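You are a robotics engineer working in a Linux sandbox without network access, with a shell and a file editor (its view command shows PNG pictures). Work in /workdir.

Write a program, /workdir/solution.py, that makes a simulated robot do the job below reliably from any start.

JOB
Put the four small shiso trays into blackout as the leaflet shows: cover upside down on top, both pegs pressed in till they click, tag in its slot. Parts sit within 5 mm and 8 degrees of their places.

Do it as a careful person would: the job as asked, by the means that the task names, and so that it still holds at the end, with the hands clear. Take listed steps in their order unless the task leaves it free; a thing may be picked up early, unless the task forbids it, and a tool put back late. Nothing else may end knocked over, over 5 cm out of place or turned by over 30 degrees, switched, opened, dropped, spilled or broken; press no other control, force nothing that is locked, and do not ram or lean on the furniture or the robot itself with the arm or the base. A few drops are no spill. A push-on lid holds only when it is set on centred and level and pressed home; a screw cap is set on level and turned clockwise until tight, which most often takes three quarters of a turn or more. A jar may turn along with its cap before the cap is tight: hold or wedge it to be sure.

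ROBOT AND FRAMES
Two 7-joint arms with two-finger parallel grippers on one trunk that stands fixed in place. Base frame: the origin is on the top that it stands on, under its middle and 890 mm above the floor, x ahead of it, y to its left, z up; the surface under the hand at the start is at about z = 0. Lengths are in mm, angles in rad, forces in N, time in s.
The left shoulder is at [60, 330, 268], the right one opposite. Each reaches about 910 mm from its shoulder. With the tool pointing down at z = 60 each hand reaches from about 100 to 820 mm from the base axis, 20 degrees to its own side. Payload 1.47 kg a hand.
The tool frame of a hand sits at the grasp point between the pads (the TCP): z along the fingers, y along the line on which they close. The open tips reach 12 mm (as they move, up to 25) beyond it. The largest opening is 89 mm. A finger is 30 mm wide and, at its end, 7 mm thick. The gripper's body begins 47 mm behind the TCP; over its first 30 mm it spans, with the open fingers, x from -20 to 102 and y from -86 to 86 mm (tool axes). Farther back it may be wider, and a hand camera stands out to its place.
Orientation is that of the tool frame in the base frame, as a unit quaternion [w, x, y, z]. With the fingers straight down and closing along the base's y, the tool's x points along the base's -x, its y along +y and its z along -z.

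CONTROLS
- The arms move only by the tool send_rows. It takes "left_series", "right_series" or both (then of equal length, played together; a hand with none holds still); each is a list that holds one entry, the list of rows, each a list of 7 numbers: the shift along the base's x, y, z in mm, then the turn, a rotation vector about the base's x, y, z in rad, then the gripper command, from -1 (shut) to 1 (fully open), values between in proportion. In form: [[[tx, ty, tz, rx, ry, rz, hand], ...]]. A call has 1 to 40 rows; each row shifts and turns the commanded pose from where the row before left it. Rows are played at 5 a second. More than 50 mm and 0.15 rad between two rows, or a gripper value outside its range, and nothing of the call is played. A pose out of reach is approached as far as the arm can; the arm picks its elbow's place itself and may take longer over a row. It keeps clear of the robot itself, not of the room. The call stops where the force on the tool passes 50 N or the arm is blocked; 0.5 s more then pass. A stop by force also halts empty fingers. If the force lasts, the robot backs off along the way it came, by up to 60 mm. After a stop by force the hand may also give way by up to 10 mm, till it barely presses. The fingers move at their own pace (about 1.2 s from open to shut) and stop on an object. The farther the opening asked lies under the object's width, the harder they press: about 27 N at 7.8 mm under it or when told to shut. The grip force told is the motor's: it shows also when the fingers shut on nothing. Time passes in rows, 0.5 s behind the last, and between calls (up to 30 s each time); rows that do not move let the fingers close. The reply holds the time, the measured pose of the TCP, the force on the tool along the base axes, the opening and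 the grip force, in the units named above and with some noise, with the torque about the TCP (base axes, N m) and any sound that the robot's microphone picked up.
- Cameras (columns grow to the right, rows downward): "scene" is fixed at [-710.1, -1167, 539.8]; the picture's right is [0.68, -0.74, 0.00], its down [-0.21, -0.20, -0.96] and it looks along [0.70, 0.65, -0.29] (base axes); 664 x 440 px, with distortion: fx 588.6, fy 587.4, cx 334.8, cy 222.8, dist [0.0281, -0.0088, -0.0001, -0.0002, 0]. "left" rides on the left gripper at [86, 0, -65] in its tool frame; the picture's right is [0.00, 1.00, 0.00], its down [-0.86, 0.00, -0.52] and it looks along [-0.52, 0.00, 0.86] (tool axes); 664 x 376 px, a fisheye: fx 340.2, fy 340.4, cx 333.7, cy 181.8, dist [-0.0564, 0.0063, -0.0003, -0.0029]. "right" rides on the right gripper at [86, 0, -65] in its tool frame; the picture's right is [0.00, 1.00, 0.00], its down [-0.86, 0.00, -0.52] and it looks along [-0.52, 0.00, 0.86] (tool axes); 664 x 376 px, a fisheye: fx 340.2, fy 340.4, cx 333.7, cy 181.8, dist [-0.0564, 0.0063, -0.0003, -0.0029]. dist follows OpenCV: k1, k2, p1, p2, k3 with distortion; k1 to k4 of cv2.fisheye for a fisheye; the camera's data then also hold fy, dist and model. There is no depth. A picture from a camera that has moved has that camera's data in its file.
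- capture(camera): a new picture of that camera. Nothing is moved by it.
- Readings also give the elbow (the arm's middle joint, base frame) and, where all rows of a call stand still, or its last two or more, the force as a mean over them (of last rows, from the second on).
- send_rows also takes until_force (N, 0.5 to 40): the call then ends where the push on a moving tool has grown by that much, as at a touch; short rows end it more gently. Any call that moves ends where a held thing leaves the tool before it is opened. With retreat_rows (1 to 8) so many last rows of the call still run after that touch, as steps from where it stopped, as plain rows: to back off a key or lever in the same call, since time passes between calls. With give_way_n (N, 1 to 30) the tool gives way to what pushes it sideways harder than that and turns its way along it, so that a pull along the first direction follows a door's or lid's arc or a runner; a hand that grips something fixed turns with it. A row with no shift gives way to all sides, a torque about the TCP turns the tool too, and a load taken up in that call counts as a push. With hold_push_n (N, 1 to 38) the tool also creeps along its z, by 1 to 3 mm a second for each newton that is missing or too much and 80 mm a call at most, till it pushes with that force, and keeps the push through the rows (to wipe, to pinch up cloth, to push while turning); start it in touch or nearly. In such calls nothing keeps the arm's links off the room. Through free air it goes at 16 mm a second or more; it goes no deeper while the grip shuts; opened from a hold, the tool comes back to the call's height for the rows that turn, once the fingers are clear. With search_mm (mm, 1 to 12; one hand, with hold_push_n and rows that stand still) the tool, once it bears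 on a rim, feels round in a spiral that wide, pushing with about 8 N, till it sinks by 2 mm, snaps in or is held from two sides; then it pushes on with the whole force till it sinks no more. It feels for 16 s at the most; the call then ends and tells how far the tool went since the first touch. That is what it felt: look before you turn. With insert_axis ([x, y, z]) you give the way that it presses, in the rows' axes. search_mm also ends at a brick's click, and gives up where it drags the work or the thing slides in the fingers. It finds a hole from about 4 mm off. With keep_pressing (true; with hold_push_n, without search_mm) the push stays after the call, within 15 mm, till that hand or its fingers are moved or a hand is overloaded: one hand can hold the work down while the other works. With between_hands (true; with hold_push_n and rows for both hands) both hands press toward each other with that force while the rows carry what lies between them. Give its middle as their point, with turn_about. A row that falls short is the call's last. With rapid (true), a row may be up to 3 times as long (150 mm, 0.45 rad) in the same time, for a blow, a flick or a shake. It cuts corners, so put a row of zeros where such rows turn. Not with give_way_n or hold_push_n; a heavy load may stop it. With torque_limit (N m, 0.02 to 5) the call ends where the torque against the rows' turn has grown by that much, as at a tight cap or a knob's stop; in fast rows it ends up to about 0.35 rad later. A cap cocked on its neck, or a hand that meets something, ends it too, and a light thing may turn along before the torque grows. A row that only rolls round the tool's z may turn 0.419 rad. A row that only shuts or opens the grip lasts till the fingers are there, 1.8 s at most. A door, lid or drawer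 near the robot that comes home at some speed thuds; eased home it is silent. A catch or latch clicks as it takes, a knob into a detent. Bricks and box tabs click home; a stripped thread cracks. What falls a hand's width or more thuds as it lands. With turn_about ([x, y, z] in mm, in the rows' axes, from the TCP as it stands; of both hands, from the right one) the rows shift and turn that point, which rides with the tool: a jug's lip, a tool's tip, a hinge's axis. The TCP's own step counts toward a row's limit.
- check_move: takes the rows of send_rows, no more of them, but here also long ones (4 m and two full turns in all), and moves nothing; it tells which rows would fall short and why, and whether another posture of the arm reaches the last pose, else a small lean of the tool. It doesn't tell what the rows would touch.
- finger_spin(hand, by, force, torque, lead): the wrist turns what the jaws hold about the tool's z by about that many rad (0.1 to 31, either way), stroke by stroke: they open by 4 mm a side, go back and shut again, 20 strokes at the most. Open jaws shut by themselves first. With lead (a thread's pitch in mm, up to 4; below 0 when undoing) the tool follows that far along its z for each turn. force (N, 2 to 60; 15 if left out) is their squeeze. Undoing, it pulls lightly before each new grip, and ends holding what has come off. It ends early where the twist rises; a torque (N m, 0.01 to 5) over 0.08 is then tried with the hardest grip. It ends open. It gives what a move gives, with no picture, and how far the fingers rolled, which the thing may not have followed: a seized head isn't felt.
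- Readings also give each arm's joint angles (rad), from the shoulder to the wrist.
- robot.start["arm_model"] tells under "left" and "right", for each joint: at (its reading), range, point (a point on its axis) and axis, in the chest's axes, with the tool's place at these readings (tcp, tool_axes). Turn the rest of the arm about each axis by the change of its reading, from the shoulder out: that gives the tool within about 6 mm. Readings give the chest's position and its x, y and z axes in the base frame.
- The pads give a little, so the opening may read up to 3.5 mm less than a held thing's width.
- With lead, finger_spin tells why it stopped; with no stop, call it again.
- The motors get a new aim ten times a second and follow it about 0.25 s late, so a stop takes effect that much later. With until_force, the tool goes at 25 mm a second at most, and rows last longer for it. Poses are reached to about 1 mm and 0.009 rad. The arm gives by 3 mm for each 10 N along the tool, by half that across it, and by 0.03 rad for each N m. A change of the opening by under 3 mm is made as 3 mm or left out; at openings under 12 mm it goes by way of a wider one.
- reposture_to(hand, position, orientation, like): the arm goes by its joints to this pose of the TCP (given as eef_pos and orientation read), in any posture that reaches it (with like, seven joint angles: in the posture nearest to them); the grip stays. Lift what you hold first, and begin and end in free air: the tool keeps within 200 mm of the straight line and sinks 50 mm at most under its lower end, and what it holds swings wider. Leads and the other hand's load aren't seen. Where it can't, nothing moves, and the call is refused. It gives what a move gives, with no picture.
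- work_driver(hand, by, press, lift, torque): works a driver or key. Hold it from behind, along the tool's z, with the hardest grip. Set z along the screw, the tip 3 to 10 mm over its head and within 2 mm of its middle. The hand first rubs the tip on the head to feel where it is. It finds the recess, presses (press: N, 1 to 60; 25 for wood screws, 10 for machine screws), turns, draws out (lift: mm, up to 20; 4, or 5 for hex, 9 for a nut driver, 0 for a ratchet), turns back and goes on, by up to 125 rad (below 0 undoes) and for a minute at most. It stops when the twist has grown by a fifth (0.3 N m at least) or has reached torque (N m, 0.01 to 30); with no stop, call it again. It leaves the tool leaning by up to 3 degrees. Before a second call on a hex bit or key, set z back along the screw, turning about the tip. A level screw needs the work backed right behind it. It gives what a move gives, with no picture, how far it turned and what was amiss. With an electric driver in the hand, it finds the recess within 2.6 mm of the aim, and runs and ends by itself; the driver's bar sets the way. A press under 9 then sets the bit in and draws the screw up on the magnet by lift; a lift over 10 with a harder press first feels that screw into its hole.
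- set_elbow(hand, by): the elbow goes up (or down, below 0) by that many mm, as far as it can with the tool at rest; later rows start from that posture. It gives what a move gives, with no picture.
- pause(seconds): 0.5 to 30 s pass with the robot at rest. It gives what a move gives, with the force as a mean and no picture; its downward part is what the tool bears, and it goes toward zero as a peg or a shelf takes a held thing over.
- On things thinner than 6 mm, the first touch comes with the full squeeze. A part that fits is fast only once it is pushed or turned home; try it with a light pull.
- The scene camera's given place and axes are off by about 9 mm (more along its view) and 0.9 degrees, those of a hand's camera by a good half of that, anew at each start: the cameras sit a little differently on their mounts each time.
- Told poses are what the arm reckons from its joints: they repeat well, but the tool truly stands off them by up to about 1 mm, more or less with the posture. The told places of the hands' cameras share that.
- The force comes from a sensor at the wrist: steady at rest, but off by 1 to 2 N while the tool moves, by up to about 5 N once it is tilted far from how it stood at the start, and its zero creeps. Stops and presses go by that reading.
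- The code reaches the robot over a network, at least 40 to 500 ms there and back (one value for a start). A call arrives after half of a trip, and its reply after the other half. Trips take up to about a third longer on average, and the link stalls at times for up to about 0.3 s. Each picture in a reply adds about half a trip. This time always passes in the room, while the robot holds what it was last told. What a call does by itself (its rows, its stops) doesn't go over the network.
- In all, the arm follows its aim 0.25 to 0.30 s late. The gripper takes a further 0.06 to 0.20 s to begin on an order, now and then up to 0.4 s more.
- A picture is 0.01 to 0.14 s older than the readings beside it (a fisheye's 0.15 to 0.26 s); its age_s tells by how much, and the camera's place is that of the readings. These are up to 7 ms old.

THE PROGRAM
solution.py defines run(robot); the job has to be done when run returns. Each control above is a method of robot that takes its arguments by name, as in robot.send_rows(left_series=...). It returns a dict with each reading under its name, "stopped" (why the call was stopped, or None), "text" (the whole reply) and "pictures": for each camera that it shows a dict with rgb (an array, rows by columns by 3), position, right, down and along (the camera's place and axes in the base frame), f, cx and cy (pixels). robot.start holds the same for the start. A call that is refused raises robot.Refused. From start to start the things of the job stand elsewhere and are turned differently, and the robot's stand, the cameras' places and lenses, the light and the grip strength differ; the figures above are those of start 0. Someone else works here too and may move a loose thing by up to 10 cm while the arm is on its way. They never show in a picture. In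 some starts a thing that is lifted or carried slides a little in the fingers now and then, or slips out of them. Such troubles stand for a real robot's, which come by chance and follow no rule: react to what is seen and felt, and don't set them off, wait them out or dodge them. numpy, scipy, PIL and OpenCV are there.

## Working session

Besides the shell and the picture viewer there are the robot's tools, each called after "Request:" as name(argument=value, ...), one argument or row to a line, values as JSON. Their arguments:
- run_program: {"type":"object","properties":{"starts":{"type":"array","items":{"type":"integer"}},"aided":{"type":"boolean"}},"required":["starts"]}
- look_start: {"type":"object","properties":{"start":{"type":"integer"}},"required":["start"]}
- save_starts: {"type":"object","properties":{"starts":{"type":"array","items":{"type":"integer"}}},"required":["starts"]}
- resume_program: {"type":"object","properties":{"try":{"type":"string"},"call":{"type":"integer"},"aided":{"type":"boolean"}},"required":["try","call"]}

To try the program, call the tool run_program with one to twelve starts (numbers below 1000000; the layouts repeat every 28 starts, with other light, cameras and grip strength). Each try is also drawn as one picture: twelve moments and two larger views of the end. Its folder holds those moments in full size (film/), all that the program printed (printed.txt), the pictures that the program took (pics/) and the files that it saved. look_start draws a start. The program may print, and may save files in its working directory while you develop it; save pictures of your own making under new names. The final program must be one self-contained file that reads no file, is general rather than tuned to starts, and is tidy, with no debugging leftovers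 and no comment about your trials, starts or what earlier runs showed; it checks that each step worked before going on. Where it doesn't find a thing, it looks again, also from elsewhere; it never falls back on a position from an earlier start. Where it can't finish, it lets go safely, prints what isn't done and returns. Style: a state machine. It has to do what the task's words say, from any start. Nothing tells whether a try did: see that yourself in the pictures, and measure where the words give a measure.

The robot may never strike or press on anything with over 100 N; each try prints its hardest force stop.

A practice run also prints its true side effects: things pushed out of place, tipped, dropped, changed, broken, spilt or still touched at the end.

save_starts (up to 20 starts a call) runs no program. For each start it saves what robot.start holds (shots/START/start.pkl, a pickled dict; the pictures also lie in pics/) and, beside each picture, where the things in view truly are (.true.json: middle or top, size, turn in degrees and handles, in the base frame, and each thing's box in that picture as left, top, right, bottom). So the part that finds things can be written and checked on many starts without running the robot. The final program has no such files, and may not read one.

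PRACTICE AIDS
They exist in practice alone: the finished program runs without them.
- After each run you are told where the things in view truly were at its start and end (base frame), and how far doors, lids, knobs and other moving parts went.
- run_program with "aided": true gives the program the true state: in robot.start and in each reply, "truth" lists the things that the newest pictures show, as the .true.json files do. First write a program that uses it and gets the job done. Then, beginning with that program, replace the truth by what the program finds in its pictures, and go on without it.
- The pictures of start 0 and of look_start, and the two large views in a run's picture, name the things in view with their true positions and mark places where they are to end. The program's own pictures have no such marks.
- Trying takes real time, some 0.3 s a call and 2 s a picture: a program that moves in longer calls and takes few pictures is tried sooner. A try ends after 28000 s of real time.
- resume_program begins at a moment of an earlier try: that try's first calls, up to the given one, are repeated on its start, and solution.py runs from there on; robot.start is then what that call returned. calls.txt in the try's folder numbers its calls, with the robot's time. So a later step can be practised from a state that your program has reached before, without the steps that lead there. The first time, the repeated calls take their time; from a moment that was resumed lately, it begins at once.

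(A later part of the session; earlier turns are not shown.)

```bash
cd /workdir && wc -l src/*.py tools/*.py && cat tools/mk.sh
```

```text
   134 src/a_head.py
   395 src/b_arm.py
   226 src/c_parts.py
   119 src/d_shapes.py
   408 src/e_eyes.py
   321 src/f_plans.py
   423 src/g_job.py
    59 tools/ba.py
    42 tools/base.py
    93 tools/base2.py
    22 tools/cam.py
    19 tools/cm.py
    40 tools/dev.py
    53 tools/exp_base.py
    26 tools/exp_drop.py
    56 tools/exp_job.py
    19 tools/g.py
    55 tools/geo.py
    37 tools/kin0.py
    16 tools/leaf.py
    14 tools/m1.py
    15 tools/mont.py
    14 tools/off.py
    12 tools/summ.py
    36 tools/trace.py
    33 tools/trace_eyes.py
    42 tools/truth_eyes.py
    45 tools/vis.py
  2774 total
#!/bin/bash
# dev build: src + dev helpers + given files
cd /workdir; cat src/[a-y]_*.py tools/dev.py ${@:-exp.py} > solution.py; python3 -c "import ast;ast.parse(open('solution.py').read())"
```

```bash
cd /workdir && cat src/a_head.py src/b_arm.py
```

```text
"""Blackout set: four shiso trays into the watering tray, the cover upside down on top,
two pegs pressed home and the crop tag in its slot.

Lengths are in mm and angles in rad. A pose is a pair (position, rotation matrix) in the base frame.
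"""
import collections
import functools
import itertools

import cv2
import numpy as np
from scipy.linalg import block_diag
from scipy.spatial import ConvexHull
from scipy.spatial.transform import Rotation

DEG = np.pi / 180
X, Y, Z = np.eye(3)
DOWN = np.diag([-1.0, 1.0, -1.0])
SIDES = ("left", "right")


class Trouble(Exception):
    """A step did not work; the state machine decides how to go on."""


class Unreachable(Trouble):
    """No clear way was found for a move."""


class Slipped(Trouble):
    """A held thing left the fingers."""


class Moved(Trouble):
    """A thing is not where the plan expected it."""


# ---------------------------------------------------------------- geometry

def vec(*values):
    return np.array(values, float)


def unit(v):
    return v / np.linalg.norm(v, axis=-1, keepdims=True)


def turn(rotvec):
    return Rotation.from_rotvec(rotvec).as_matrix()


def rotvec(matrix):
    return Rotation.from_matrix(matrix).as_rotvec()


def heading(angle):
    return vec(np.cos(angle), np.sin(angle), 0)


def bearing(v):
    return np.arctan2(v[1], v[0])


def wrap(angle, period=2 * np.pi):
    return (angle + period / 2) % period - period / 2


def tool_axes(along, closing):
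    """Tool orientation whose fingers point `along` and close along `closing`."""
    z = unit(along)
    y = unit(closing - z * (closing @ z))
    return np.column_stack([np.cross(y, z), y, z])


def pointing_down(yaw):
    return turn(Z * yaw) @ DOWN


def compose(a, b):
    return a[0] + a[1] @ b[0], a[1] @ b[1]


def inverse(a):
    return -a[1].T @ a[0], a[1].T


def shifted(pose, offset):
    return pose[0] + offset, pose[1]


def backed(pose, distance):
    """A tool pose drawn back along the fingers."""
    return pose[0] - pose[1][:, 2] * distance, pose[1]


def at_height(pose, z):
    return vec(pose[0][0], pose[0][1], z), pose[1]


def level(position, yaw):
    return np.array(position, float), turn(Z * yaw)


def yaw_of(pose):
    return bearing(pose[1][:, 0])


def between(a, b, fraction):
    return a[0] + (b[0] - a[0]) * fraction, turn(rotvec(b[1] @ a[1].T) * fraction) @ a[1]


def pieces(a, b, step, angle):
    """How many even steps lead from one pose to the other."""
    return int(np.ceil(max(1, np.linalg.norm(b[0] - a[0]) / step, np.linalg.norm(rotvec(b[1] @ a[1].T)) / angle)))


def apart(a, b):
    """How far two poses differ, with 0.01 rad counted as a millimetre."""
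    return max(np.linalg.norm(a[0] - b[0]), 100 * np.linalg.norm(rotvec(a[1] @ b[1].T)))


class Box:
    """An obstacle: a box with rounded edges."""

    def __init__(self, centre, size, radius=0.0, axes=np.eye(3)):
        self.centre, self.size, self.radius, self.axes = vec(*centre), vec(*size), radius, axes
        self.half = np.maximum(self.size / 2 - radius, 0)

    def placed(self, pose):
        return Box(pose[0] + pose[1] @ self.centre, self.size, self.radius, pose[1] @ self.axes)

    def distance(self, points):
        d = np.abs((points - self.centre) @ self.axes) - self.half
        return np.linalg.norm(np.maximum(d, 0), axis=-1) + np.minimum(d.max(-1), 0) - self.radius

# ---------------------------------------------------------------- the robot

FULL_OPENING = 89.0
PARKED = vec(0.6, -0.75, -1.3, 1.7, -0.7, 1.6, -1.2)
STRIDES = vec(0.45, 0.45, 0.45, 0.45, 0.6, 0.6, 1.2)
SIDE_GIVE = 0.12
CAMERA_PLACE, CAMERA_SLANT = vec(86, 0, -65), 25 * DEG
CAMERA_AIM = vec(-np.sin(CAMERA_SLANT), 0, np.cos(CAMERA_SLANT))
NO_LOAD = np.zeros((0, 4))
ROBOT_STAND = [Box((0, 0, 40), (130, 130, 140), 30), Box((-45, 0, 70), (190, 80, 50)),
               Box((-100, 0, 440), (50, 50, 800), 25, turn(Y * -14 * DEG))]


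def tip_length(opening):
    """How far the finger tips stand beyond the TCP."""
    return float(np.interp(opening, [0, 16, 30, 50, 70, 89], [24.6, 25.2, 25, 23, 19, 12.5]))


def hand_spheres(opening):
    """The gripper as rows of (x, y, z, radius) in the tool frame."""
    tip, gap = tip_length(opening), opening / 2
    knuckle = np.interp(opening, [0, 40, 89], [47, 62, 77]), np.interp(opening, [0, 40, 89], [-46, -50, -68])
    rows = []
    for s in (-1, 1):
        rows += [(x, s * (gap + 3.5), tip - z, 3.5) for x in np.linspace(-12, 12, 5) for z in (3.5, 9)]
        rows += [(x, s * (gap + 6.5), tip - z, 6.5) for x in (-9, 0, 9) for z in (17, 27, 37)]
        rows += [(x, s * (gap + 12), tip - 48, 10) for x in (-7, 7)]
        rows += [(0, s * knuckle[0], knuckle[1], 11), (0, s * (knuckle[0] + gap + 14) / 2, (knuckle[1] + tip - 48) / 2, 10)]
        rows += [(0, s * 33, -68, 26), (0, s * 24, -100, 33), (0, s * 14, -130, 38)]
    rows += [(0, 0, -68, 26), (0, 0, -170, 42), (0, 42, -165, 15), (-42, 0, -92, 21), (-42, 0, -112, 21),
             (90, 0, -79, 23), (60, 0, -103, 13)]
    return np.array(rows, float)


HAND_COUNT = len(hand_spheres(0))


class Chain:
    """Kinematics of one arm; postures come as arrays of shape (n, 7)."""

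    def __init__(self, start, side):
        model = start["arm_model"][side]
        chest = np.array(start["chest position"], float)
        self.at = np.array(model["at"])
        self.low, self.high = np.array(model["range"]).T
        self.points = np.array(model["point"]) + chest
        self.axes = unit(np.array(model["axis"]))
        self.tcp = np.array(model["tcp"]) + chest
        self.tool = Rotation.from_matrix(np.array(model["tool_axes"]).T).as_matrix()
        self.skew = np.array([np.cross(np.eye(3), a) for a in self.axes])
        self.skew2 = self.skew @ self.skew
        self.base = self.points[0]

    def forward(self, q):
        """TCP, tool axes, joint axes and joint points."""
        n = len(q)
        rot, shift = np.tile(np.eye(3), (n, 1, 1)), np.zeros((n, 3))
        axes, points = np.empty((n, 7, 3)), np.empty((n, 7, 3))
        sin, ver = np.sin(q - self.at), 1 - np.cos(q - self.at)
        for i in range(7):
            axes[:, i], points[:, i] = rot @ self.axes[i], rot @ self.points[i] + shift
            rot = rot @ (np.eye(3) + sin[:, i, None, None] * self.skew[i] + ver[:, i, None, None] * self.skew2[i])
            shift = points[:, i] - rot @ self.points[i]
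        return rot @ self.tcp + shift, rot @ self.tool, axes, points

    def pose(self, q):
        tcp, tool, _, _ = self.forward(q[None])
        return tcp[0], tool[0]

    def step(self, q, position, rotation, damping):
        """The smallest joint step toward a pose, and the error left before it."""
        tcp, tool, axes, points = self.forward(q)
        spin = Rotation.from_matrix(rotation @ tool.transpose(0, 2, 1)).as_rotvec()
        error = np.hstack([(position - tcp) / 300, spin])
        jt = np.concatenate([np.cross(axes, tcp[:, None] - points) / 300, axes], 2)
        dq = (jt @ np.linalg.solve(jt.transpose(0, 2, 1) @ jt + damping * np.eye(6), error[..., None]))[..., 0]
        return dq / np.maximum(1, np.abs(dq).max(1) / 0.5)[:, None], np.linalg.norm(error, axis=1)

    def agility(self, q):
        """How far postures are from a singular one."""
        tcp, _, axes, points = self.forward(q)
        return np.linalg.svd(np.concatenate([np.cross(axes, tcp[:, None] - points) / 300, axes], 2), compute_uv=False)[:, -1]

    def solve(self, position, rotation, rng):
        """Postures for n poses, each from a random guess, and which of them reach their pose."""
        q = rng.uniform(self.low * 0.85, self.high * 0.85, (len(position), 7))
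        q[:, 1] *= 0.6
        q[:, 2] *= 0.5
        q[:, 3] = rng.uniform(1.0, 2.8, len(q))
        for _ in range(36):
            dq, error = self.step(q, position, rotation, 1e-3)
            q = np.clip(q + dq, self.low + 0.14, self.high - 0.12)
        return q, error < 2e-3

    def track(self, q, positions, rotations):
        """Follows paths of shape (steps, n, ...) as the controller does; gives the postures and which paths hold."""
        trace, good = [q], np.ones(len(q), bool)
        for position, rotation in zip(positions, rotations):
            for _ in range(3):
                dq, error = self.step(q, position, rotation, 1e-5)
                q = q + dq
            good &= (error < 6e-3) & (np.abs(q - trace[-1]).max(1) < 0.6)
            trace.append(q)
        return np.array(trace), good

    def slack(self, q):
        return np.minimum(q - self.low, self.high - q).min(-1)

    def spheres(self, q, in_hand):
        """Centres (n, m, 3) and radii of the arm: 4 for the column, 4 upper arm, 5 forearm, 2 wrist, then `in_hand`."""
        tcp, tool, axes, p = self.forward(q)
        fore = unit(p[:, 4] - p[:, 3] - axes[:, 4] * ((p[:, 4] - p[:, 3]) * axes[:, 4]).sum(1, keepdims=True))
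        crook = p[:, 3] + 60 * fore
        parts = [p[:, 0] - Z * h for h in (220, 150, 80, 0)]
        parts += [p[:, 1] + (p[:, 2] - p[:, 1]) * f for f in (0.25, 0.5, 0.75)] + [p[:, 3]]
        parts += [crook + (p[:, 4] - crook) * f for f in (0.2, 0.4, 0.6, 0.8, 1.0)]
        parts += [p[:, 6] - tool[:, :, 2] * h for h in (55, 100)]
        radii = [56, 52, 56, 72, 72, 62, 56, 72, 60, 48, 46, 54, 58, 48, 48]
        hand = tcp[:, None] + in_hand[:, :3] @ tool.transpose(0, 2, 1)
        return np.concatenate([np.stack(parts, 1), hand], 1), np.r_[radii, in_hand[:, 3]]


def sphere_gap(a, radii_a, b, radii_b):
    """Least gap between two sets of spheres, for each posture."""
    square = (a * a).sum(-1)[..., :, None] + (b * b).sum(-1)[..., None, :] - 2 * a @ b.swapaxes(-1, -2)
    return (np.sqrt(np.maximum(square, 0)) - radii_a[:, None] - radii_b).min((-1, -2))


class Link:
    """The connection to the robot, with its newest readings."""

    def __init__(self, robot):
        self.robot, self.readings, self.sounds = robot, robot.start, []
        self.rng = np.random.default_rng(0)
        self.arms = {side: Arm(self, side) for side in SIDES}

    def call(self, name, **arguments):
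        try:
            self.readings = getattr(self.robot, name)(**arguments)
        except self.robot.Refused as refusal:
            raise Unreachable(str(refusal)) from None
        self.sounds += [line for line in self.readings["text"].splitlines() if line.startswith("heard")]
        stopped = self.readings["stopped"]
        if stopped and "left the tool" in stopped:
            raise Slipped(stopped)
        return stopped

    def heard(self, *words):
        return any(word in sound for word in words for sound in self.sounds)

    def rest(self, seconds=0.5):
        self.call("pause", seconds=seconds)


class Plan:
    """One way for an arm to follow a path: its postures on the way, and what that costs."""

    def __init__(self, arm, choice, path, opening, obstacles, postures, marks, cost):
        self.arm, self.choice, self.path, self.opening, self.obstacles = arm, choice, path, opening, obstacles
        self.postures, self.marks, self.cost = postures, marks, cost
        self.entry, self.exit = postures[0], postures[-1]

    def carries(self, load, first, last, obstacles):
        """Whether a load (spheres in the tool frame) stays clear between two poses of the path."""
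        postures = self.postures[self.marks[first]:self.marks[last] + 1]
        return self.arm.clearance(postures, obstacles, np.vstack([hand_spheres(20), load]), self.arm.other.parked()).min() > 0

    def renewed(self):
        """The path for the things as they were last seen, if the arm can follow it from where it stands."""
        path = self.choice()
        change = max(apart(a, b) for a, b in zip(path, self.path))
        if change > 25 or change > 3 and not self.arm.plans([(None, path, 0)], self.obstacles, self.opening, start=self.arm.posture):
            raise Moved("the way has to be planned anew")
        return path


class Arm:
    """One arm: readings, collision-checked planning and moves."""

    def __init__(self, link, side):
        self.link, self.side = link, side
        self.chain = Chain(link.robot.start, side)
        self.asked = FULL_OPENING
        self.load = NO_LOAD

    def read(self, name):
        return np.array(self.link.readings[f"{self.side}_{name}"], float)

    @property
    def pose(self):
        return self.read("eef_pos"), Rotation.from_quat(np.roll(self.read("orientation"), -1)).as_matrix()

    @property
    def posture(self):
        return self.read("joint angles")

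    @property
    def opening(self):
        return float(self.read("gripper_width"))

    @property
    def force(self):
        return self.read("wrist_force")

    @property
    def other(self):
        return self.link.arms[SIDES[1 - SIDES.index(self.side)]]

    def shape(self):
        return np.vstack([hand_spheres(self.opening), self.load])

    def body(self, posture=None, shape=None):
        """The larger spheres of the arm, as it stands or in another posture, with the housings of its shoulder."""
        posture, shape = self.posture if posture is None else posture, self.shape() if shape is None else shape
        (centres,), radii = self.chain.spheres(posture[None], shape[shape[:, 3] > 9])
        across = self.chain.forward(posture[None])[2][0, 1]
        housings = [centres[k] + across * offset for k, offset in ((3, 68), (3, -68), (4, 58), (4, -58))]
        return np.vstack([centres, housings]), np.r_[radii[:3] + 10, radii[3:], [56] * 4]

    def parked(self):
        return self.body(PARKED, hand_spheres(FULL_OPENING))

    def clearance(self, q, obstacles, shape, beside):
        """Room to spare for each posture, with the other arm's spheres `beside`; links are asked more room than fingers."""
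        centres, radii = self.chain.spheres(q, shape)
        moving, padded = centres[:, 4:], radii[4:] + np.clip(radii[4:] - 10, 0, 30) * 0.4
        room = (moving[..., 2] - padded).min(1) + 1.0
        for box in obstacles + ROBOT_STAND:
            room = np.minimum(room, (box.distance(moving) - padded).min(1))
        coarse = np.flatnonzero(radii > 9)
        ends = coarse[coarse >= 13]
        room = np.minimum(room, sphere_gap(centres[:, ends], radii[ends], centres[:, :8], radii[:8]) + 4)
        room = np.minimum(room, sphere_gap(centres[:, 10:13], radii[10:13], centres[:, :4], radii[:4]) + 10)
        margins = np.where(np.arange(len(shape)) < HAND_COUNT, 32, 10)
        room = np.minimum(room, sphere_gap(centres[:, 15:], radii[15:] + margins, centres[:, :3], radii[:3]))
        hand = coarse[coarse >= 15]
        room = np.minimum(room, sphere_gap(centres[:, hand], radii[hand], centres[:, 8:12], radii[8:12]) + 4)
        return np.minimum(room, sphere_gap(centres[:, coarse], radii[coarse], *beside) - 15)

    def plans(self, options, obstacles, opening, beside=None, guesses=12, start=None):
        """Ways to follow one of the options (choice, poses, penalty), cheapest first.

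        All options have as many poses. With `start`, they begin in that posture."""
        if not options:
            return []
        beside = self.other.parked() if beside is None else beside
        ways = [[np.array([o[1][k][j] for o in options]) for j in (0, 1)] for k in range(len(options[0][1]))]
        positions, rotations, marks = [ways[0][0]], [ways[0][1]], [0]
        for (p0, r0), (p1, r1) in zip(ways, ways[1:]):
            spin = rotvec(r1 @ r0.transpose(0, 2, 1))
            count = int(np.ceil(max(np.linalg.norm(p1 - p0, axis=1).max() / 45, np.linalg.norm(spin, axis=1).max() / 0.2, 1)))
            for f in np.arange(1, count + 1) / count:
                positions.append(p0 + (p1 - p0) * f)
                rotations.append(turn(spin * f) @ r0)
            marks.append(marks[-1] + count)
        positions, rotations = np.array(positions), np.array(rotations)
        reach = np.linalg.norm(positions - 247 * rotations[..., 2] - self.chain.base, axis=-1)
        index = np.flatnonzero((reach.max(0) < 730) & (reach.min(0) > 170))
        if not len(index):
            return []
        if start is None:
            index = np.repeat(index, guesses)
            q, solved = self.chain.solve(positions[0, index], rotations[0, index], self.link.rng)
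            index, q = index[solved], q[solved]
        else:
            q = np.tile(start, (len(index), 1))
        if not len(index):
            return []
        trace, good = self.chain.track(q, positions[1:, index], rotations[1:, index])
        ahead = trace if start is None else trace[1:]
        slack = self.chain.slack(ahead).min(0)
        good &= (slack > (0.07 if start is None else 0.02)) & (trace[..., 3].min(0) > 0.4)
        elbow = np.min([self.chain.forward(q)[3][:, 3, 2] for q in trace[::3]], 0)
        cost = (np.array([options[i][2] for i in index]) + 4 * np.maximum(0, 0.35 - slack) + np.maximum(0, 520 - elbow) / 150
                + 0.12 * np.linalg.norm(trace[0] - self.posture, axis=1) + 0.15 * np.abs(trace[..., 4]).max(0)
                + 0.15 * np.abs(trace[..., 2]).max(0) + 2 * np.maximum(0, 0.9 - trace[..., 3].min(0))
                + 0.3 * np.abs(np.diff(trace, axis=0)).max((0, 2), initial=0))
        keep, room, shape = np.flatnonzero(good), np.full(len(index), np.inf), hand_spheres(opening)
        for k in sorted(range(len(ahead)), key=lambda k: positions[k - len(ahead), :, 2].mean()):
            if len(keep):
                room[keep] = np.minimum(room[keep], self.clearance(ahead[k, keep], obstacles, shape, beside))
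                keep = keep[room[keep] > 0]
        cost += np.maximum(0, 6 - room) / 6
        if len(keep):
            cost[keep] += 25 * np.maximum(0, 0.14 - np.min([self.chain.agility(q[keep]) for q in trace[::2]], 0))
        return [Plan(self, *options[index[k]][:2], opening, obstacles, trace[:, k], marks, cost[k]) for k in keep[np.argsort(cost[keep])]]

    def route(self, here, goal, obstacles, shape, beside):
        """Postures that lead by straight joint moves to the goal, clear of the obstacles, or None."""
        least = min(12.0, *(self.clearance(np.array([here, goal]), obstacles, shape, beside) - 3))

        def free(a, b):
            steps = np.linspace(a, b, 3 + int(np.abs(b - a).max() / 0.05))[1:-1]
            return self.clearance(steps, obstacles, shape, beside).min() > least

        if free(here, goal):
            return [goal]
        rng = self.link.rng
        for spread in (0.3, 0.6, 1.0):
            vias = here + (goal - here) * rng.uniform(0.1, 0.9, (80, 1)) + rng.normal(0, spread, (80, 7))
            vias = np.clip(vias, self.chain.low + 0.15, self.chain.high - 0.15)
            vias = vias[(self.clearance(vias, obstacles, shape, beside) > 25) & (self.chain.forward(vias)[0][:, 2] < 700)]
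            length = np.linalg.norm(vias - here, axis=1) + np.linalg.norm(vias - goal, axis=1)
            for via in vias[np.argsort(length)[:25]]:
                if free(here, via) and free(via, goal):
                    return [via, goal]
        return None

    def reposture(self, goal, obstacles):
        """Goes to a posture by the joints, in pieces short enough to keep to the checked route."""
        if np.abs(goal - self.posture).max() < 0.02:
            return
        stations = self.route(self.posture, goal, obstacles, self.shape(), self.other.body())
        if stations is None:
            raise Unreachable(f"no free route for the {self.side} arm")
        for station in stations:
            here = self.posture
            postures = np.linspace(here, station, 2 + int((np.abs(station - here) / STRIDES).max()))
            for a, b in zip(postures, postures[1:]):
                self.glide(a, b)

    def glide(self, a, b):
        """One move by the joints, or two shorter ones where the robot refuses it."""
        position, rotation = self.chain.pose(b)
        orientation = np.roll(Rotation.from_matrix(rotation).as_quat(), 1)
        try:
            stopped = self.link.call("reposture_to", hand=self.side, position=position.tolist(),
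                                     orientation=orientation.tolist(), like=b.tolist())
        except Unreachable:
            if np.abs(b - a).max() < 0.12:
                raise
            self.glide(a, (a + b) / 2)
            self.glide((a + b) / 2, b)
        else:
            if stopped:
                raise Trouble(stopped)

    def row(self, a, b, count=1):
        """The row that, played `count` times, leads from one pose to the other."""
        return [*((b[0] - a[0]) / count).tolist(), *(rotvec(b[1] @ a[1].T) / count).tolist(), self.asked / FULL_OPENING * 2 - 1]

    def rows(self, poses, step, angle):
        rows = []
        for a, b in zip([self.pose, *poses], poses):
            count = pieces(a, b, step, angle)
            rows += [self.row(a, b, count)] * count
        return rows

    def still(self, count):
        return [[0.0] * 6 + [self.asked / FULL_OPENING * 2 - 1]] * count

    def miss(self, pose):
        return apart(self.pose, pose)

    def send(self, rows, **settings):
        """Plays rows; tells whether they ended early, which only a call with settings may."""
        for first in range(0, len(rows), 40):
            stopped = self.link.call("send_rows", **{f"{self.side}_series": [rows[first:first + 40]]}, **settings)
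            if stopped and not settings:
                raise Trouble(stopped)
            if stopped:
                return True
        return False

    def move(self, *poses, step=40.0, angle=0.14, within=4.0):
        """Follows the poses in straight lines, corrects the end once if need be, and checks that the tool arrived."""
        if len(poses) > 1 or self.miss(poses[0]) > 0.5:
            self.send(self.rows(poses, step, angle) + self.still(2))
        if within < self.miss(poses[-1]) < 25:
            self.send(self.rows(poses[-1:], step, angle) + self.still(2))
        if self.miss(poses[-1]) > 7:
            raise Unreachable(f"the {self.side} hand fell short of its aim")

    def feel(self, target, force, step=3.0):
        """Moves toward a pose till the push has grown by `force`; tells whether it touched."""
        return self.send(self.rows([target], step, 0.05) + self.still(1), until_force=force)

    def press(self, most):
        """Presses down step by step till a snap is heard or the force is reached, and eases off; tells whether it snapped.

        Each step takes back the sideways give of the loaded arm."""
        (start, _), zero, steps = self.pose, self.force, []
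        self.link.sounds.clear()
        while len(steps) < 12 and (self.force - zero)[2] < most and not self.link.heard("snap", "click"):
            aside = np.clip(start - self.pose[0] + (self.force - zero) * SIDE_GIVE, -2.5, 2.5)
            steps.append(vec(*aside[:2], -1.8))
            self.send([self.row((start, DOWN), (start + steps[-1], DOWN))] + self.still(2))
        self.send([self.row((start + sum(steps), DOWN), (start, DOWN), 2)] * 2 + self.still(2))
        return self.link.heard("snap", "click")

    def grip(self, opening):
        self.asked = float(np.clip(opening, 0, FULL_OPENING))
        self.send(self.still(3))
        return self.opening
```

```bash
cd /workdir && cat src/c_parts.py src/d_shapes.py
```

```text
# ---------------------------------------------------------------- the parts
# Watering tray ("tray") and cover: origin in the middle of the rim plane, z out of the open side,
# ears along y; the tray's slot lies toward +x. Small tray ("pot"): origin under its middle.
# Peg: origin under the head, z toward the head's top. Tag: origin at the stem's end, x across the plate.

BOARD_TOP = 8.0
TRAY_DEPTH, EAR_END, EAR_WIDTH, EAR_THICK, HOLE, SLOT = 40.0, 147.0, 25.5, 6.0, 134.0, 131.0
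SEATS = {"orange": (1, -1), "blue": (1, 1), "purple": (-1, -1), "pink": (-1, 1)}
SEAT_OFFSET, SEAT_DEPTH = 54.8, 34.0
PEGS = ("peg 1", "peg 2")
PARTS = ("tray", *SEATS, "cover", *PEGS, "tag")
PIVOT = vec(0, HOLE, -EAR_THICK / 2)
KNOB_WIDTH, HEAD_WIDTH, HEAD_LENGTH, SHANK_LENGTH, PEG_PROUD = 18.0, 18.0, 18.0, 18.0, 8.0
TAG_WIDTH, TAG_THICK, STEM_LENGTH = 46.0, 3.0, 22.5
TURNED_OVER, LYING = (np.zeros(3), np.diag([-1.0, 1.0, -1.0])), np.column_stack([Z, -Y, X])

COVER_SPHERES = np.array([(x, y, -20, 22) for x in np.linspace(-98, 98, 6) for y in np.linspace(-98, 98, 6)]
                         + [(0, HOLE, -3, 13), (0, -HOLE, -3, 13)])
POT_SPHERES = np.array([(x, y, 20, 20) for x in (-35, 0, 35) for y in (-35, 0, 35)], float)
PEG_SPHERES = np.array([(0, 0, -12, 6.0)])
TAG_SPHERES = np.array([(0, 0, 5, 5), (0, -14, 36, 10), (0, 14, 36, 10)], float)


def placed(spheres, pose):
    return np.column_stack([spheres[:, :3] @ pose[1].T + pose[0], spheres[:, 3]])


def spun(pose, angle):
    """The pose turned about its own z."""
    return pose[0], pose[1] @ turn(Z * angle)


def fingers_at(tip, along, closing, width):
    """The tool pose that has the finger tips at a point when they are `width` apart."""
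    return tip - along * tip_length(width), tool_axes(along, closing)


def ear_grasp(angle, sign, reach=8.0, offset=6.0):
    """Across the round ear at +y; set off the middle of the pads, it lets the cover turn from 35 to -90 degrees.

    At 0 the fingers point along the ear; at positive angles the wrist is on the open side."""
    along, across = -Y * np.cos(angle) - Z * np.sin(angle), Z * np.cos(angle) - Y * np.sin(angle)
    return fingers_at(PIVOT + along * reach + across * offset, along, X * sign, EAR_WIDTH)


def knob_grasp(tilt, sign):
    along = -Z * np.cos(tilt) - X * np.sin(tilt)
    return fingers_at(Z * 56 + along * (8 - 10 * np.sin(tilt)), along, Y * sign, KNOB_WIDTH)


def corner_grasp(corner, tilt, closing, width):
    """Fingers that lean by `tilt` toward +x, with the lower corner of their ends at a point."""
    along, across = -Z * np.cos(tilt) - X * np.sin(tilt), X * np.cos(tilt) - Z * np.sin(tilt)
    return fingers_at(corner - across * 15, along, closing, width)


def standing_peg_grasp(tilt, sign):
    return corner_grasp(vec(np.interp(tilt / DEG, [0, 45], [15, 5]), 0, 2.5), tilt, Y * sign, HEAD_WIDTH)


def lying_peg_grasp(tilt, sign):
    """Across the head of a peg whose x points up, with the fingers clear of the top under it."""
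    return corner_grasp(vec(30 * np.cos(tilt) - 7.2, 0, np.interp(tilt / DEG, [32, 45], [10.5, 13]) - 30 * np.sin(tilt)), tilt, Y * sign, HEAD_WIDTH)


def peg_outline(angle):
    """How far a lying peg reaches either way along a level line at `angle` to its cross direction."""
    reach = np.array([(y, z) for y in (-9, 9) for z in (0, HEAD_LENGTH)] + [(0, -SHANK_LENGTH)]) @ vec(np.cos(angle), np.sin(angle))
    return reach.min(), reach.max()


def peg_pinch(angle, offset, tilt, sign):
    """Fingers that close on a lying peg along such a line, set off sideways from the middle of its head."""
    closing, side = Y * np.cos(angle) + Z * np.sin(angle), Z * np.cos(angle) - Y * np.sin(angle)
    ground = closing * np.mean(peg_outline(angle)) + side * 9 * side[2] - X * 9, np.column_stack([-side, closing, X])
    return compose(ground, corner_grasp(vec(15 - tilt / DEG / 3 + offset, 0, 2), tilt, Y * sign, HEAD_WIDTH))


def peg_press(tilt, sign):
    """Shut fingers on the head's top."""
    return corner_grasp(vec(0 if tilt else 15, 0, HEAD_LENGTH), tilt, Y * sign, 0)


def standing_tag_grasp(tilt, sign):
    """On the upper half of the plate, which stands clear of the cover's skirt."""
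    corner = vec(np.interp(tilt / DEG, [0, 20, 62], [15, 10, -5]), 0, 37.5)
    return compose(level([0, 0, 0], 90 * DEG), corner_grasp(corner, tilt, Y * sign, 3))


def lying_tag_grasp(tilt, sign):
    """Across the plate's edges when its x points up, with the fingers leaning toward its upper end, or away from that if `tilt` is negative."""
    ground = spun((vec(-TAG_THICK / 2, 0, 37), LYING), np.pi * (tilt < 0))
    return compose(ground, corner_grasp(vec(0 if tilt else 15, 0, 0.2), abs(tilt), Y * sign, TAG_WIDTH))


def raised(pivot, facing, angle):
    """The cover held at `pivot`, turned by `angle` from open side up; half way its open side looks toward `facing`."""
    ear = -facing * np.cos(angle) + Z * np.sin(angle)
    normal = facing * np.sin(angle) + Z * np.cos(angle)
    axes = np.column_stack([np.cross(ear, normal), ear, normal])
    return pivot - axes @ PIVOT, axes


def stands(pose):
    return pose[1][2, 2] > 0.5


def kind(name):
    return "pot" if name in SEATS else name.split()[0]


LEAFLET_LEAN = turn(Y * 28.3 * DEG)
SHELL = [Box((0, 0, -6), (240, 240, 12), 3), Box((0, 0, -14), (215, 215, 28), 6), Box((0, 0, -20), (209, 209, 40), 6)]
EARS = Box((0, 0, -3), (25, 292, 6))
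BOARD = Box((0, 0, -4), (320, 920, 8))
SHELVES = [Box((620, y, 500), (500, 700, 1400)) for y in (-900, 900)]
BULK = {"unseen": [Box((450, 0, 130), (600, 2200, 300)), *[box.placed(level([320, 0, 0], 0)) for box in SHELVES]],
        "board": [BOARD, Box((-138, 285, 10), (24, 100, 22)), Box((-138, 400, 13), (20, 32, 26)), *SHELVES],
        "leaflet": [Box(LEAFLET_LEAN @ vec(52, 0, 155), (120, 440, 320), 0, LEAFLET_LEAN)],
        "bottle": [Box((0, 0, 100), (104, 104, 280), 40)],
        "tray": SHELL, "cover": SHELL,
        "pot": [Box((0, 0, 22), (107, 107, 44), 8), Box((0, 0, 50), (18, 18, 26), 4)],
        "peg": [Box((0, 0, 9), (18, 18, 18), 5), Box((0, 0, -9), (8, 8, 18), 3)],
        "tag": [Box((0, 0, 36), (4, 46, 28))]}

SMALL, FOOT = {"peg": HEAD_WIDTH, "tag": TAG_THICK}, {"tray": TRAY_DEPTH, "cover": TRAY_DEPTH, "board": BOARD_TOP}
# Tops that things lie on: whose it is, its middle, its half sides and the kinds that it bears.
TOPS = [("board", (0, 0, 0), (160, 460), ("tray", "cover", "pot", *SMALL)), ("board", (-138, 285, 20.5), (12, 50), SMALL),
        ("tray", (0, 0, -SEAT_DEPTH), (100, 100), ("pot",)), ("tray", (0, 0, 0), (100, 100), ("cover",)),
        ("cover", (0, 0, -TRAY_DEPTH), (103, 103), SMALL)]


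class Scene(dict):
    """The pose of each thing as last seen, and where the parts belong."""

    def floor(self, name, point):
        """Height of the top on which a thing would lie at a point; parts count as lying on the board till that is found."""
        heights = [BOARD_TOP if "board" not in self and name in ("tray", "cover", *SEATS) else 0.0]
        for other, middle, half, bears in TOPS:
            if other in self and kind(name) in bears:
                top, axes = compose(self[other], level(middle, 0))
                heights += [top[2]] * bool((np.abs((point - top) @ axes)[:2] < half).all())
        return max(heights)

    def resting(self, name, pose):
        """The nearest pose in which a thing lies flat on the top under it, or a small one stands in its hole."""
        (position, axes), small = pose, kind(name) in SMALL
        if small and abs(axes[2, 2]) < 0.7:
            along = unit(axes[:, 2] * [1, 1, 0])
            floor = self.floor(name, position + along * (33 if name == "tag" else 7))
            return at_height((position, np.column_stack([Z, np.cross(along, Z), along])), floor + SMALL[kind(name)] / 2)
        upright = level(position, yaw_of(pose))
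        if name == "tag":
            return min(self.holder(), self.slot(), key=lambda place: np.linalg.norm(place[0] - position))
        if axes[2, 2] < 0:
            return at_height((position, upright[1] @ np.diag([1.0, -1.0, -1.0])), self.floor(name, position) + HEAD_LENGTH * small)
        if not small:
            return at_height(upright, self.floor(name, position) + FOOT.get(name, 0))
        hole = min((place(end)[0] for place in (self.rack, self.hole) for end in (1, -1)), key=lambda hole: np.linalg.norm(hole - position))
        if hole[2] > 45:
            return level([*hole[:2], np.clip(position[2], hole[2], hole[2] + PEG_PROUD)], 0)
        return level([*position[:2], hole[2]], 0)

    def seat(self, colour):
        return compose(self["tray"], level([*vec(*SEATS[colour]) * SEAT_OFFSET, -SEAT_DEPTH], 0))

    def lid(self):
        return compose(self["tray"], TURNED_OVER)

    def hole(self, end):
        """The pose of a peg that is home; its x points away from the tray."""
        return compose(self["tray"], level([0, end * HOLE, EAR_THICK], end * 90 * DEG))

    def rack(self, end):
        """The pose of a peg in one of the two holes of the board's peg rack."""
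        return compose(self["board"], level([-138, 285 + 30 * end, 21], 0))

    def holder(self):
        """The pose of the tag in the board's holder."""
        return compose(self["board"], level([-138.3, 400, 4], 0))

    def slot(self):
        return compose(self["tray"], level([SLOT, 0, -STEM_LENGTH], 0))

    def offset(self, name, place):
        """Where a part is in the frame of a place, and by how much it is tilted and turned against it."""
        position, axes = compose(inverse(place), self[name])
        return position, np.arccos(np.clip(axes[2, 2], -1, 1)), bearing(axes[:, 0])

    def seated(self, colour):
        position, tilt, twist = self.offset(colour, self.seat(colour))
        return np.abs(position).max() < 3.5 and tilt < 4 * DEG and abs(wrap(twist, 90 * DEG)) < 5 * DEG

    def cover_hole(self, end):
        """The top of the hole in that ear of the laid cover which is nearer to the tray's."""
        holes = [self["cover"][0] + self["cover"][1] @ vec(0, y, -EAR_THICK) for y in (HOLE, -HOLE)]
        return min(holes, key=lambda hole: np.linalg.norm(hole - self.hole(end)[0]))

    def misfit(self, end):
        """How far that hole of the cover lies beside the tray's."""
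        return np.linalg.norm((self.cover_hole(end) - self.hole(end)[0])[:2])

    def covered(self, slack):
        """Whether the cover lies upside down on the tray, with its holes within `slack` of the tray's."""
        position, tilt, _ = self.offset("cover", self.lid())
        return tilt < 6 * DEG and abs(position[2]) < 9 and max(self.misfit(1), self.misfit(-1)) < slack

    def peg_in(self, place):
        """The peg that stands in a hole, if there is one."""
        for name in filter(self.get, PEGS):
            position, tilt, _ = self.offset(name, place)
            if np.linalg.norm(position[:2]) < 10 and position[2] < 24 and tilt < 25 * DEG:
                return name
        return None

    def tagged(self):
        position, tilt, twist = self.offset("tag", self.slot())
        return np.abs(position).max() < 4 and tilt < 8 * DEG and abs(wrap(twist, np.pi)) < 8 * DEG

    def obstacles(self, *without):
        """Boxes for all things but the named ones; "ears" names the ears of tray and cover."""
        ears = [] if "ears" in without else [EARS]
        return [box.placed(self[name]) for name in self if name not in without
                for box in BULK[kind(name)] + (ears if name in ("tray", "cover") else [])]


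# ---------------------------------------------------------------- how the things look

# Hue and its spread in degrees, and the saturation from which a pixel counts in full.
HUES = {"green": (97, 22, 0.5), "orange": (24, 9, 0.5), "yellow": (42, 9, 0.5), "blue": (225, 18, 0.5), "purple": (285, 20, 0.5),
        "pink": (338, 15, 0.5), "moss": (115, 18, 0.3)}


def ramp(value, zero, one):
    return np.clip((value - zero) / (one - zero), 0, 1)


def likeness(colour, rgb):
    """How much pixels (rows, columns, 3; from 0 to 1) look like a colour."""
    hue, saturation, value = cv2.split(cv2.cvtColor(rgb, cv2.COLOR_RGB2HSV))
    if colour in HUES:
        middle, width, vivid = HUES[colour]
        return ramp(np.abs(wrap(hue - middle, 360)), 1.8 * width, width) * ramp(saturation, 0.4 * vivid, vivid) * ramp(value, 0.06, 0.14)
    light = rgb @ np.float32([0.3, 0.5, 0.2])
    if colour == "black":
        return -1.2 * np.log(light + 0.12) - 1.5 * likeness("green", rgb)
    if colour == "grey":
        return -2.5 * np.log(light + 0.04) * ramp(saturation, 0.5, 0.3)
    return ramp(np.log(light + 0.04), -1.3, -0.3) * ramp(saturation, 0.5, 0.3) * 1.5


class Solid:
    """A convex piece of a thing. Its outline is sought in its colour; one without a colour only hides others.

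    A piece that `stands_out` shows also in front of the thing's other pieces."""

    def __init__(self, colour, *corners, stands_out=False):
        corners = np.vstack(corners)
        hull = ConvexHull(corners)
        face, k = np.nonzero(hull.neighbors > np.arange(len(hull.neighbors))[:, None])
        self.colour, self.stands_out, self.middle = colour, stands_out, corners.mean(0)
        self.radius = np.linalg.norm(corners - self.middle, axis=1).max()
        self.planes = np.unique(hull.equations.round(6), axis=0)
        self.sides = hull.equations[[face, hull.neighbors[face, k]]]
        self.ends = corners[[hull.simplices[face, (k + 1) % 3], hull.simplices[face, (k + 2) % 3]]]

    def outline(self, eye, spacing):
        """Points on the outline as seen from `eye`, so many rad apart, and the outward normals there."""
        facing = self.sides @ np.r_[eye, 1] > 0
        a, b = self.ends[:, facing[0] != facing[1]]
        across = np.cross(unit(a - eye), unit(b - eye))
        lengths = np.linalg.norm(across, axis=1)
        total = np.r_[0, np.cumsum(lengths)]
        at = np.arange(spacing / 2, total[-1], max(spacing, total[-1] / 200))
        k = np.searchsorted(total, at) - 1
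        points, normals = a[k] + (b - a)[k] * ((at - total[k]) / lengths[k])[:, None], across[k] / lengths[k, None]
        return points, normals * np.sign(((points - self.middle) * normals).sum(1, keepdims=True))

    def depths(self, eye, rays):
        """How far unit rays from `eye` go till they meet the piece."""
        depths, offset = np.full(len(rays), np.inf), self.middle - eye
        near = np.flatnonzero(np.maximum(rays @ offset, 0) ** 2 >= offset @ offset - self.radius ** 2)
        if len(near):
            rate = rays[near] @ self.planes[:, :3].T
            at = -(self.planes @ np.r_[eye, 1]) / np.where(rate == 0, 1e-12, rate)
            first, last = np.where(rate < 0, at, -np.inf).max(1), np.where(rate < 0, np.inf, at).min(1)
            depths[near] = np.where((first < last) & (first > 0), first, np.inf)
        return depths


def ring(half, radius, z, centre=(0, 0), steps=4):
    """Corners of a level rectangle with these half sides, rounded in so many steps."""
    return np.array([heading((quarter + k / steps) * 90 * DEG) * radius + [*centre + vec(*signs) * (np.array(half) - radius), z]
                     for quarter, signs in enumerate([(1, 1), (-1, 1), (-1, -1), (1, -1)]) for k in range(steps + 1)])


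def disc(radius, z, centre=(0, 0)):
    return ring(radius, radius, z, centre, 5)


def block(xs, ys, zs):
    return np.array(list(itertools.product(xs, ys, zs)), float)


def shell(colour, tub):
    """The watering tray or the cover: skirt, tub and two ears."""
    return [Solid(colour, ring(119.4, 24.5, 0, steps=3), ring(119.6, 24.7, -12.3, steps=3)),
            Solid(tub, ring(108.5, 13, -12.3, steps=3), ring(103, 11, -38.5, steps=3)),
            *[Solid(colour, disc(12.75, 0.6, (0, end * HOLE)), disc(12.75, -5.2, (0, end * HOLE)), block((-11, 11), [end * 119], (0.6, -5.2)))
              for end in (1, -1)]]


def pot(colour):
    """A small tray: rim, tub, knob and seedlings."""
    return [Solid(colour, ring(53.1, 21.6, 29.8, steps=3), ring(53.5, 22, 26.9, steps=3)), Solid(None, ring(46, 14, 26.9), ring(43, 14, 0)),
            Solid(colour, disc(9, 63), disc(6, 30), stands_out=True), Solid(None, ring(40, 10, 30), ring(38, 10, 42))]


def lettering():
    """The print on either face of the tag's plate, ten pixels to a millimetre, without the plate's rim."""
    plate = np.ones((240, 420), np.float32)
    words = [("S", 24, 96), ("H", 108, 181), ("I", 195, 213), ("S", 228, 300), ("O", 305, 394), ("DARK", 27, 180), ("2", 197, 228), ("DAYS", 244, 392)]
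    for k, (word, left, right) in enumerate(words):
        top, bottom = (17, 104) if k < 5 else (165, 207)
        ink = cv2.putText(np.zeros((120, 400), np.uint8), word, (10, 100), cv2.FONT_HERSHEY_SIMPLEX, 3, 255, 13)
        x, y, width, height = cv2.boundingRect(ink)
        plate[top:bottom, left:right] -= cv2.resize(ink[y:y + height, x:x + width], (right - left, bottom - top)) / 255
    return plate


LETTERING, PLATE_MIDDLE = lettering(), vec(TAG_THICK / 2, 0, 36)
SHAPES = {
    "tray": shell("green", None) + [Solid("green", block((124, 137), (-9.7, 9.7), (1.2, -26.5))), Solid("green", block((119, 125), (-9.7, 9.7), (1.2, -10)))],
    "cover": shell("black", "black"),
    **{colour: pot(colour) for colour in SEATS},
    **dict.fromkeys(PEGS, [Solid("yellow", disc(8.9, -0.2), disc(7.8, 9)), Solid("yellow", disc(7.8, 9), disc(8.9, 16), disc(8.1, 18.2)),
                           Solid("yellow", disc(3.7, 0), disc(3.7, -12.5), disc(1.5, -17.4))]),
    "tag": [Solid("white", block((-1.5, 1.5), (-23, 23), (22, 50))), Solid(None, block((-1.5, 1.5), (-5, 5), (0, 22)))],
    "board": [Solid("white", ring((160.3, 460.3), 14, 0), ring((160.3, 460.3), 14, -1)),
              Solid("grey", block((-150, -126.4), (235, 335), (0, 20.5)), stands_out=True),
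              Solid("grey", block((-145.3, -131.3), (389.7, 410.5), (0, 26.3)), stands_out=True)],
    "leaflet": [Solid("white", block((0, 1), (-211, 211), (0, 304)) @ LEAFLET_LEAN.T)],
    "bottle": [Solid("moss", [(x, y, z) for x, z in ((-33.6, 208), (-33.6, 228.3), (37, 225), (48, 190)) for y in (-11.4, 11.4)])]}
```

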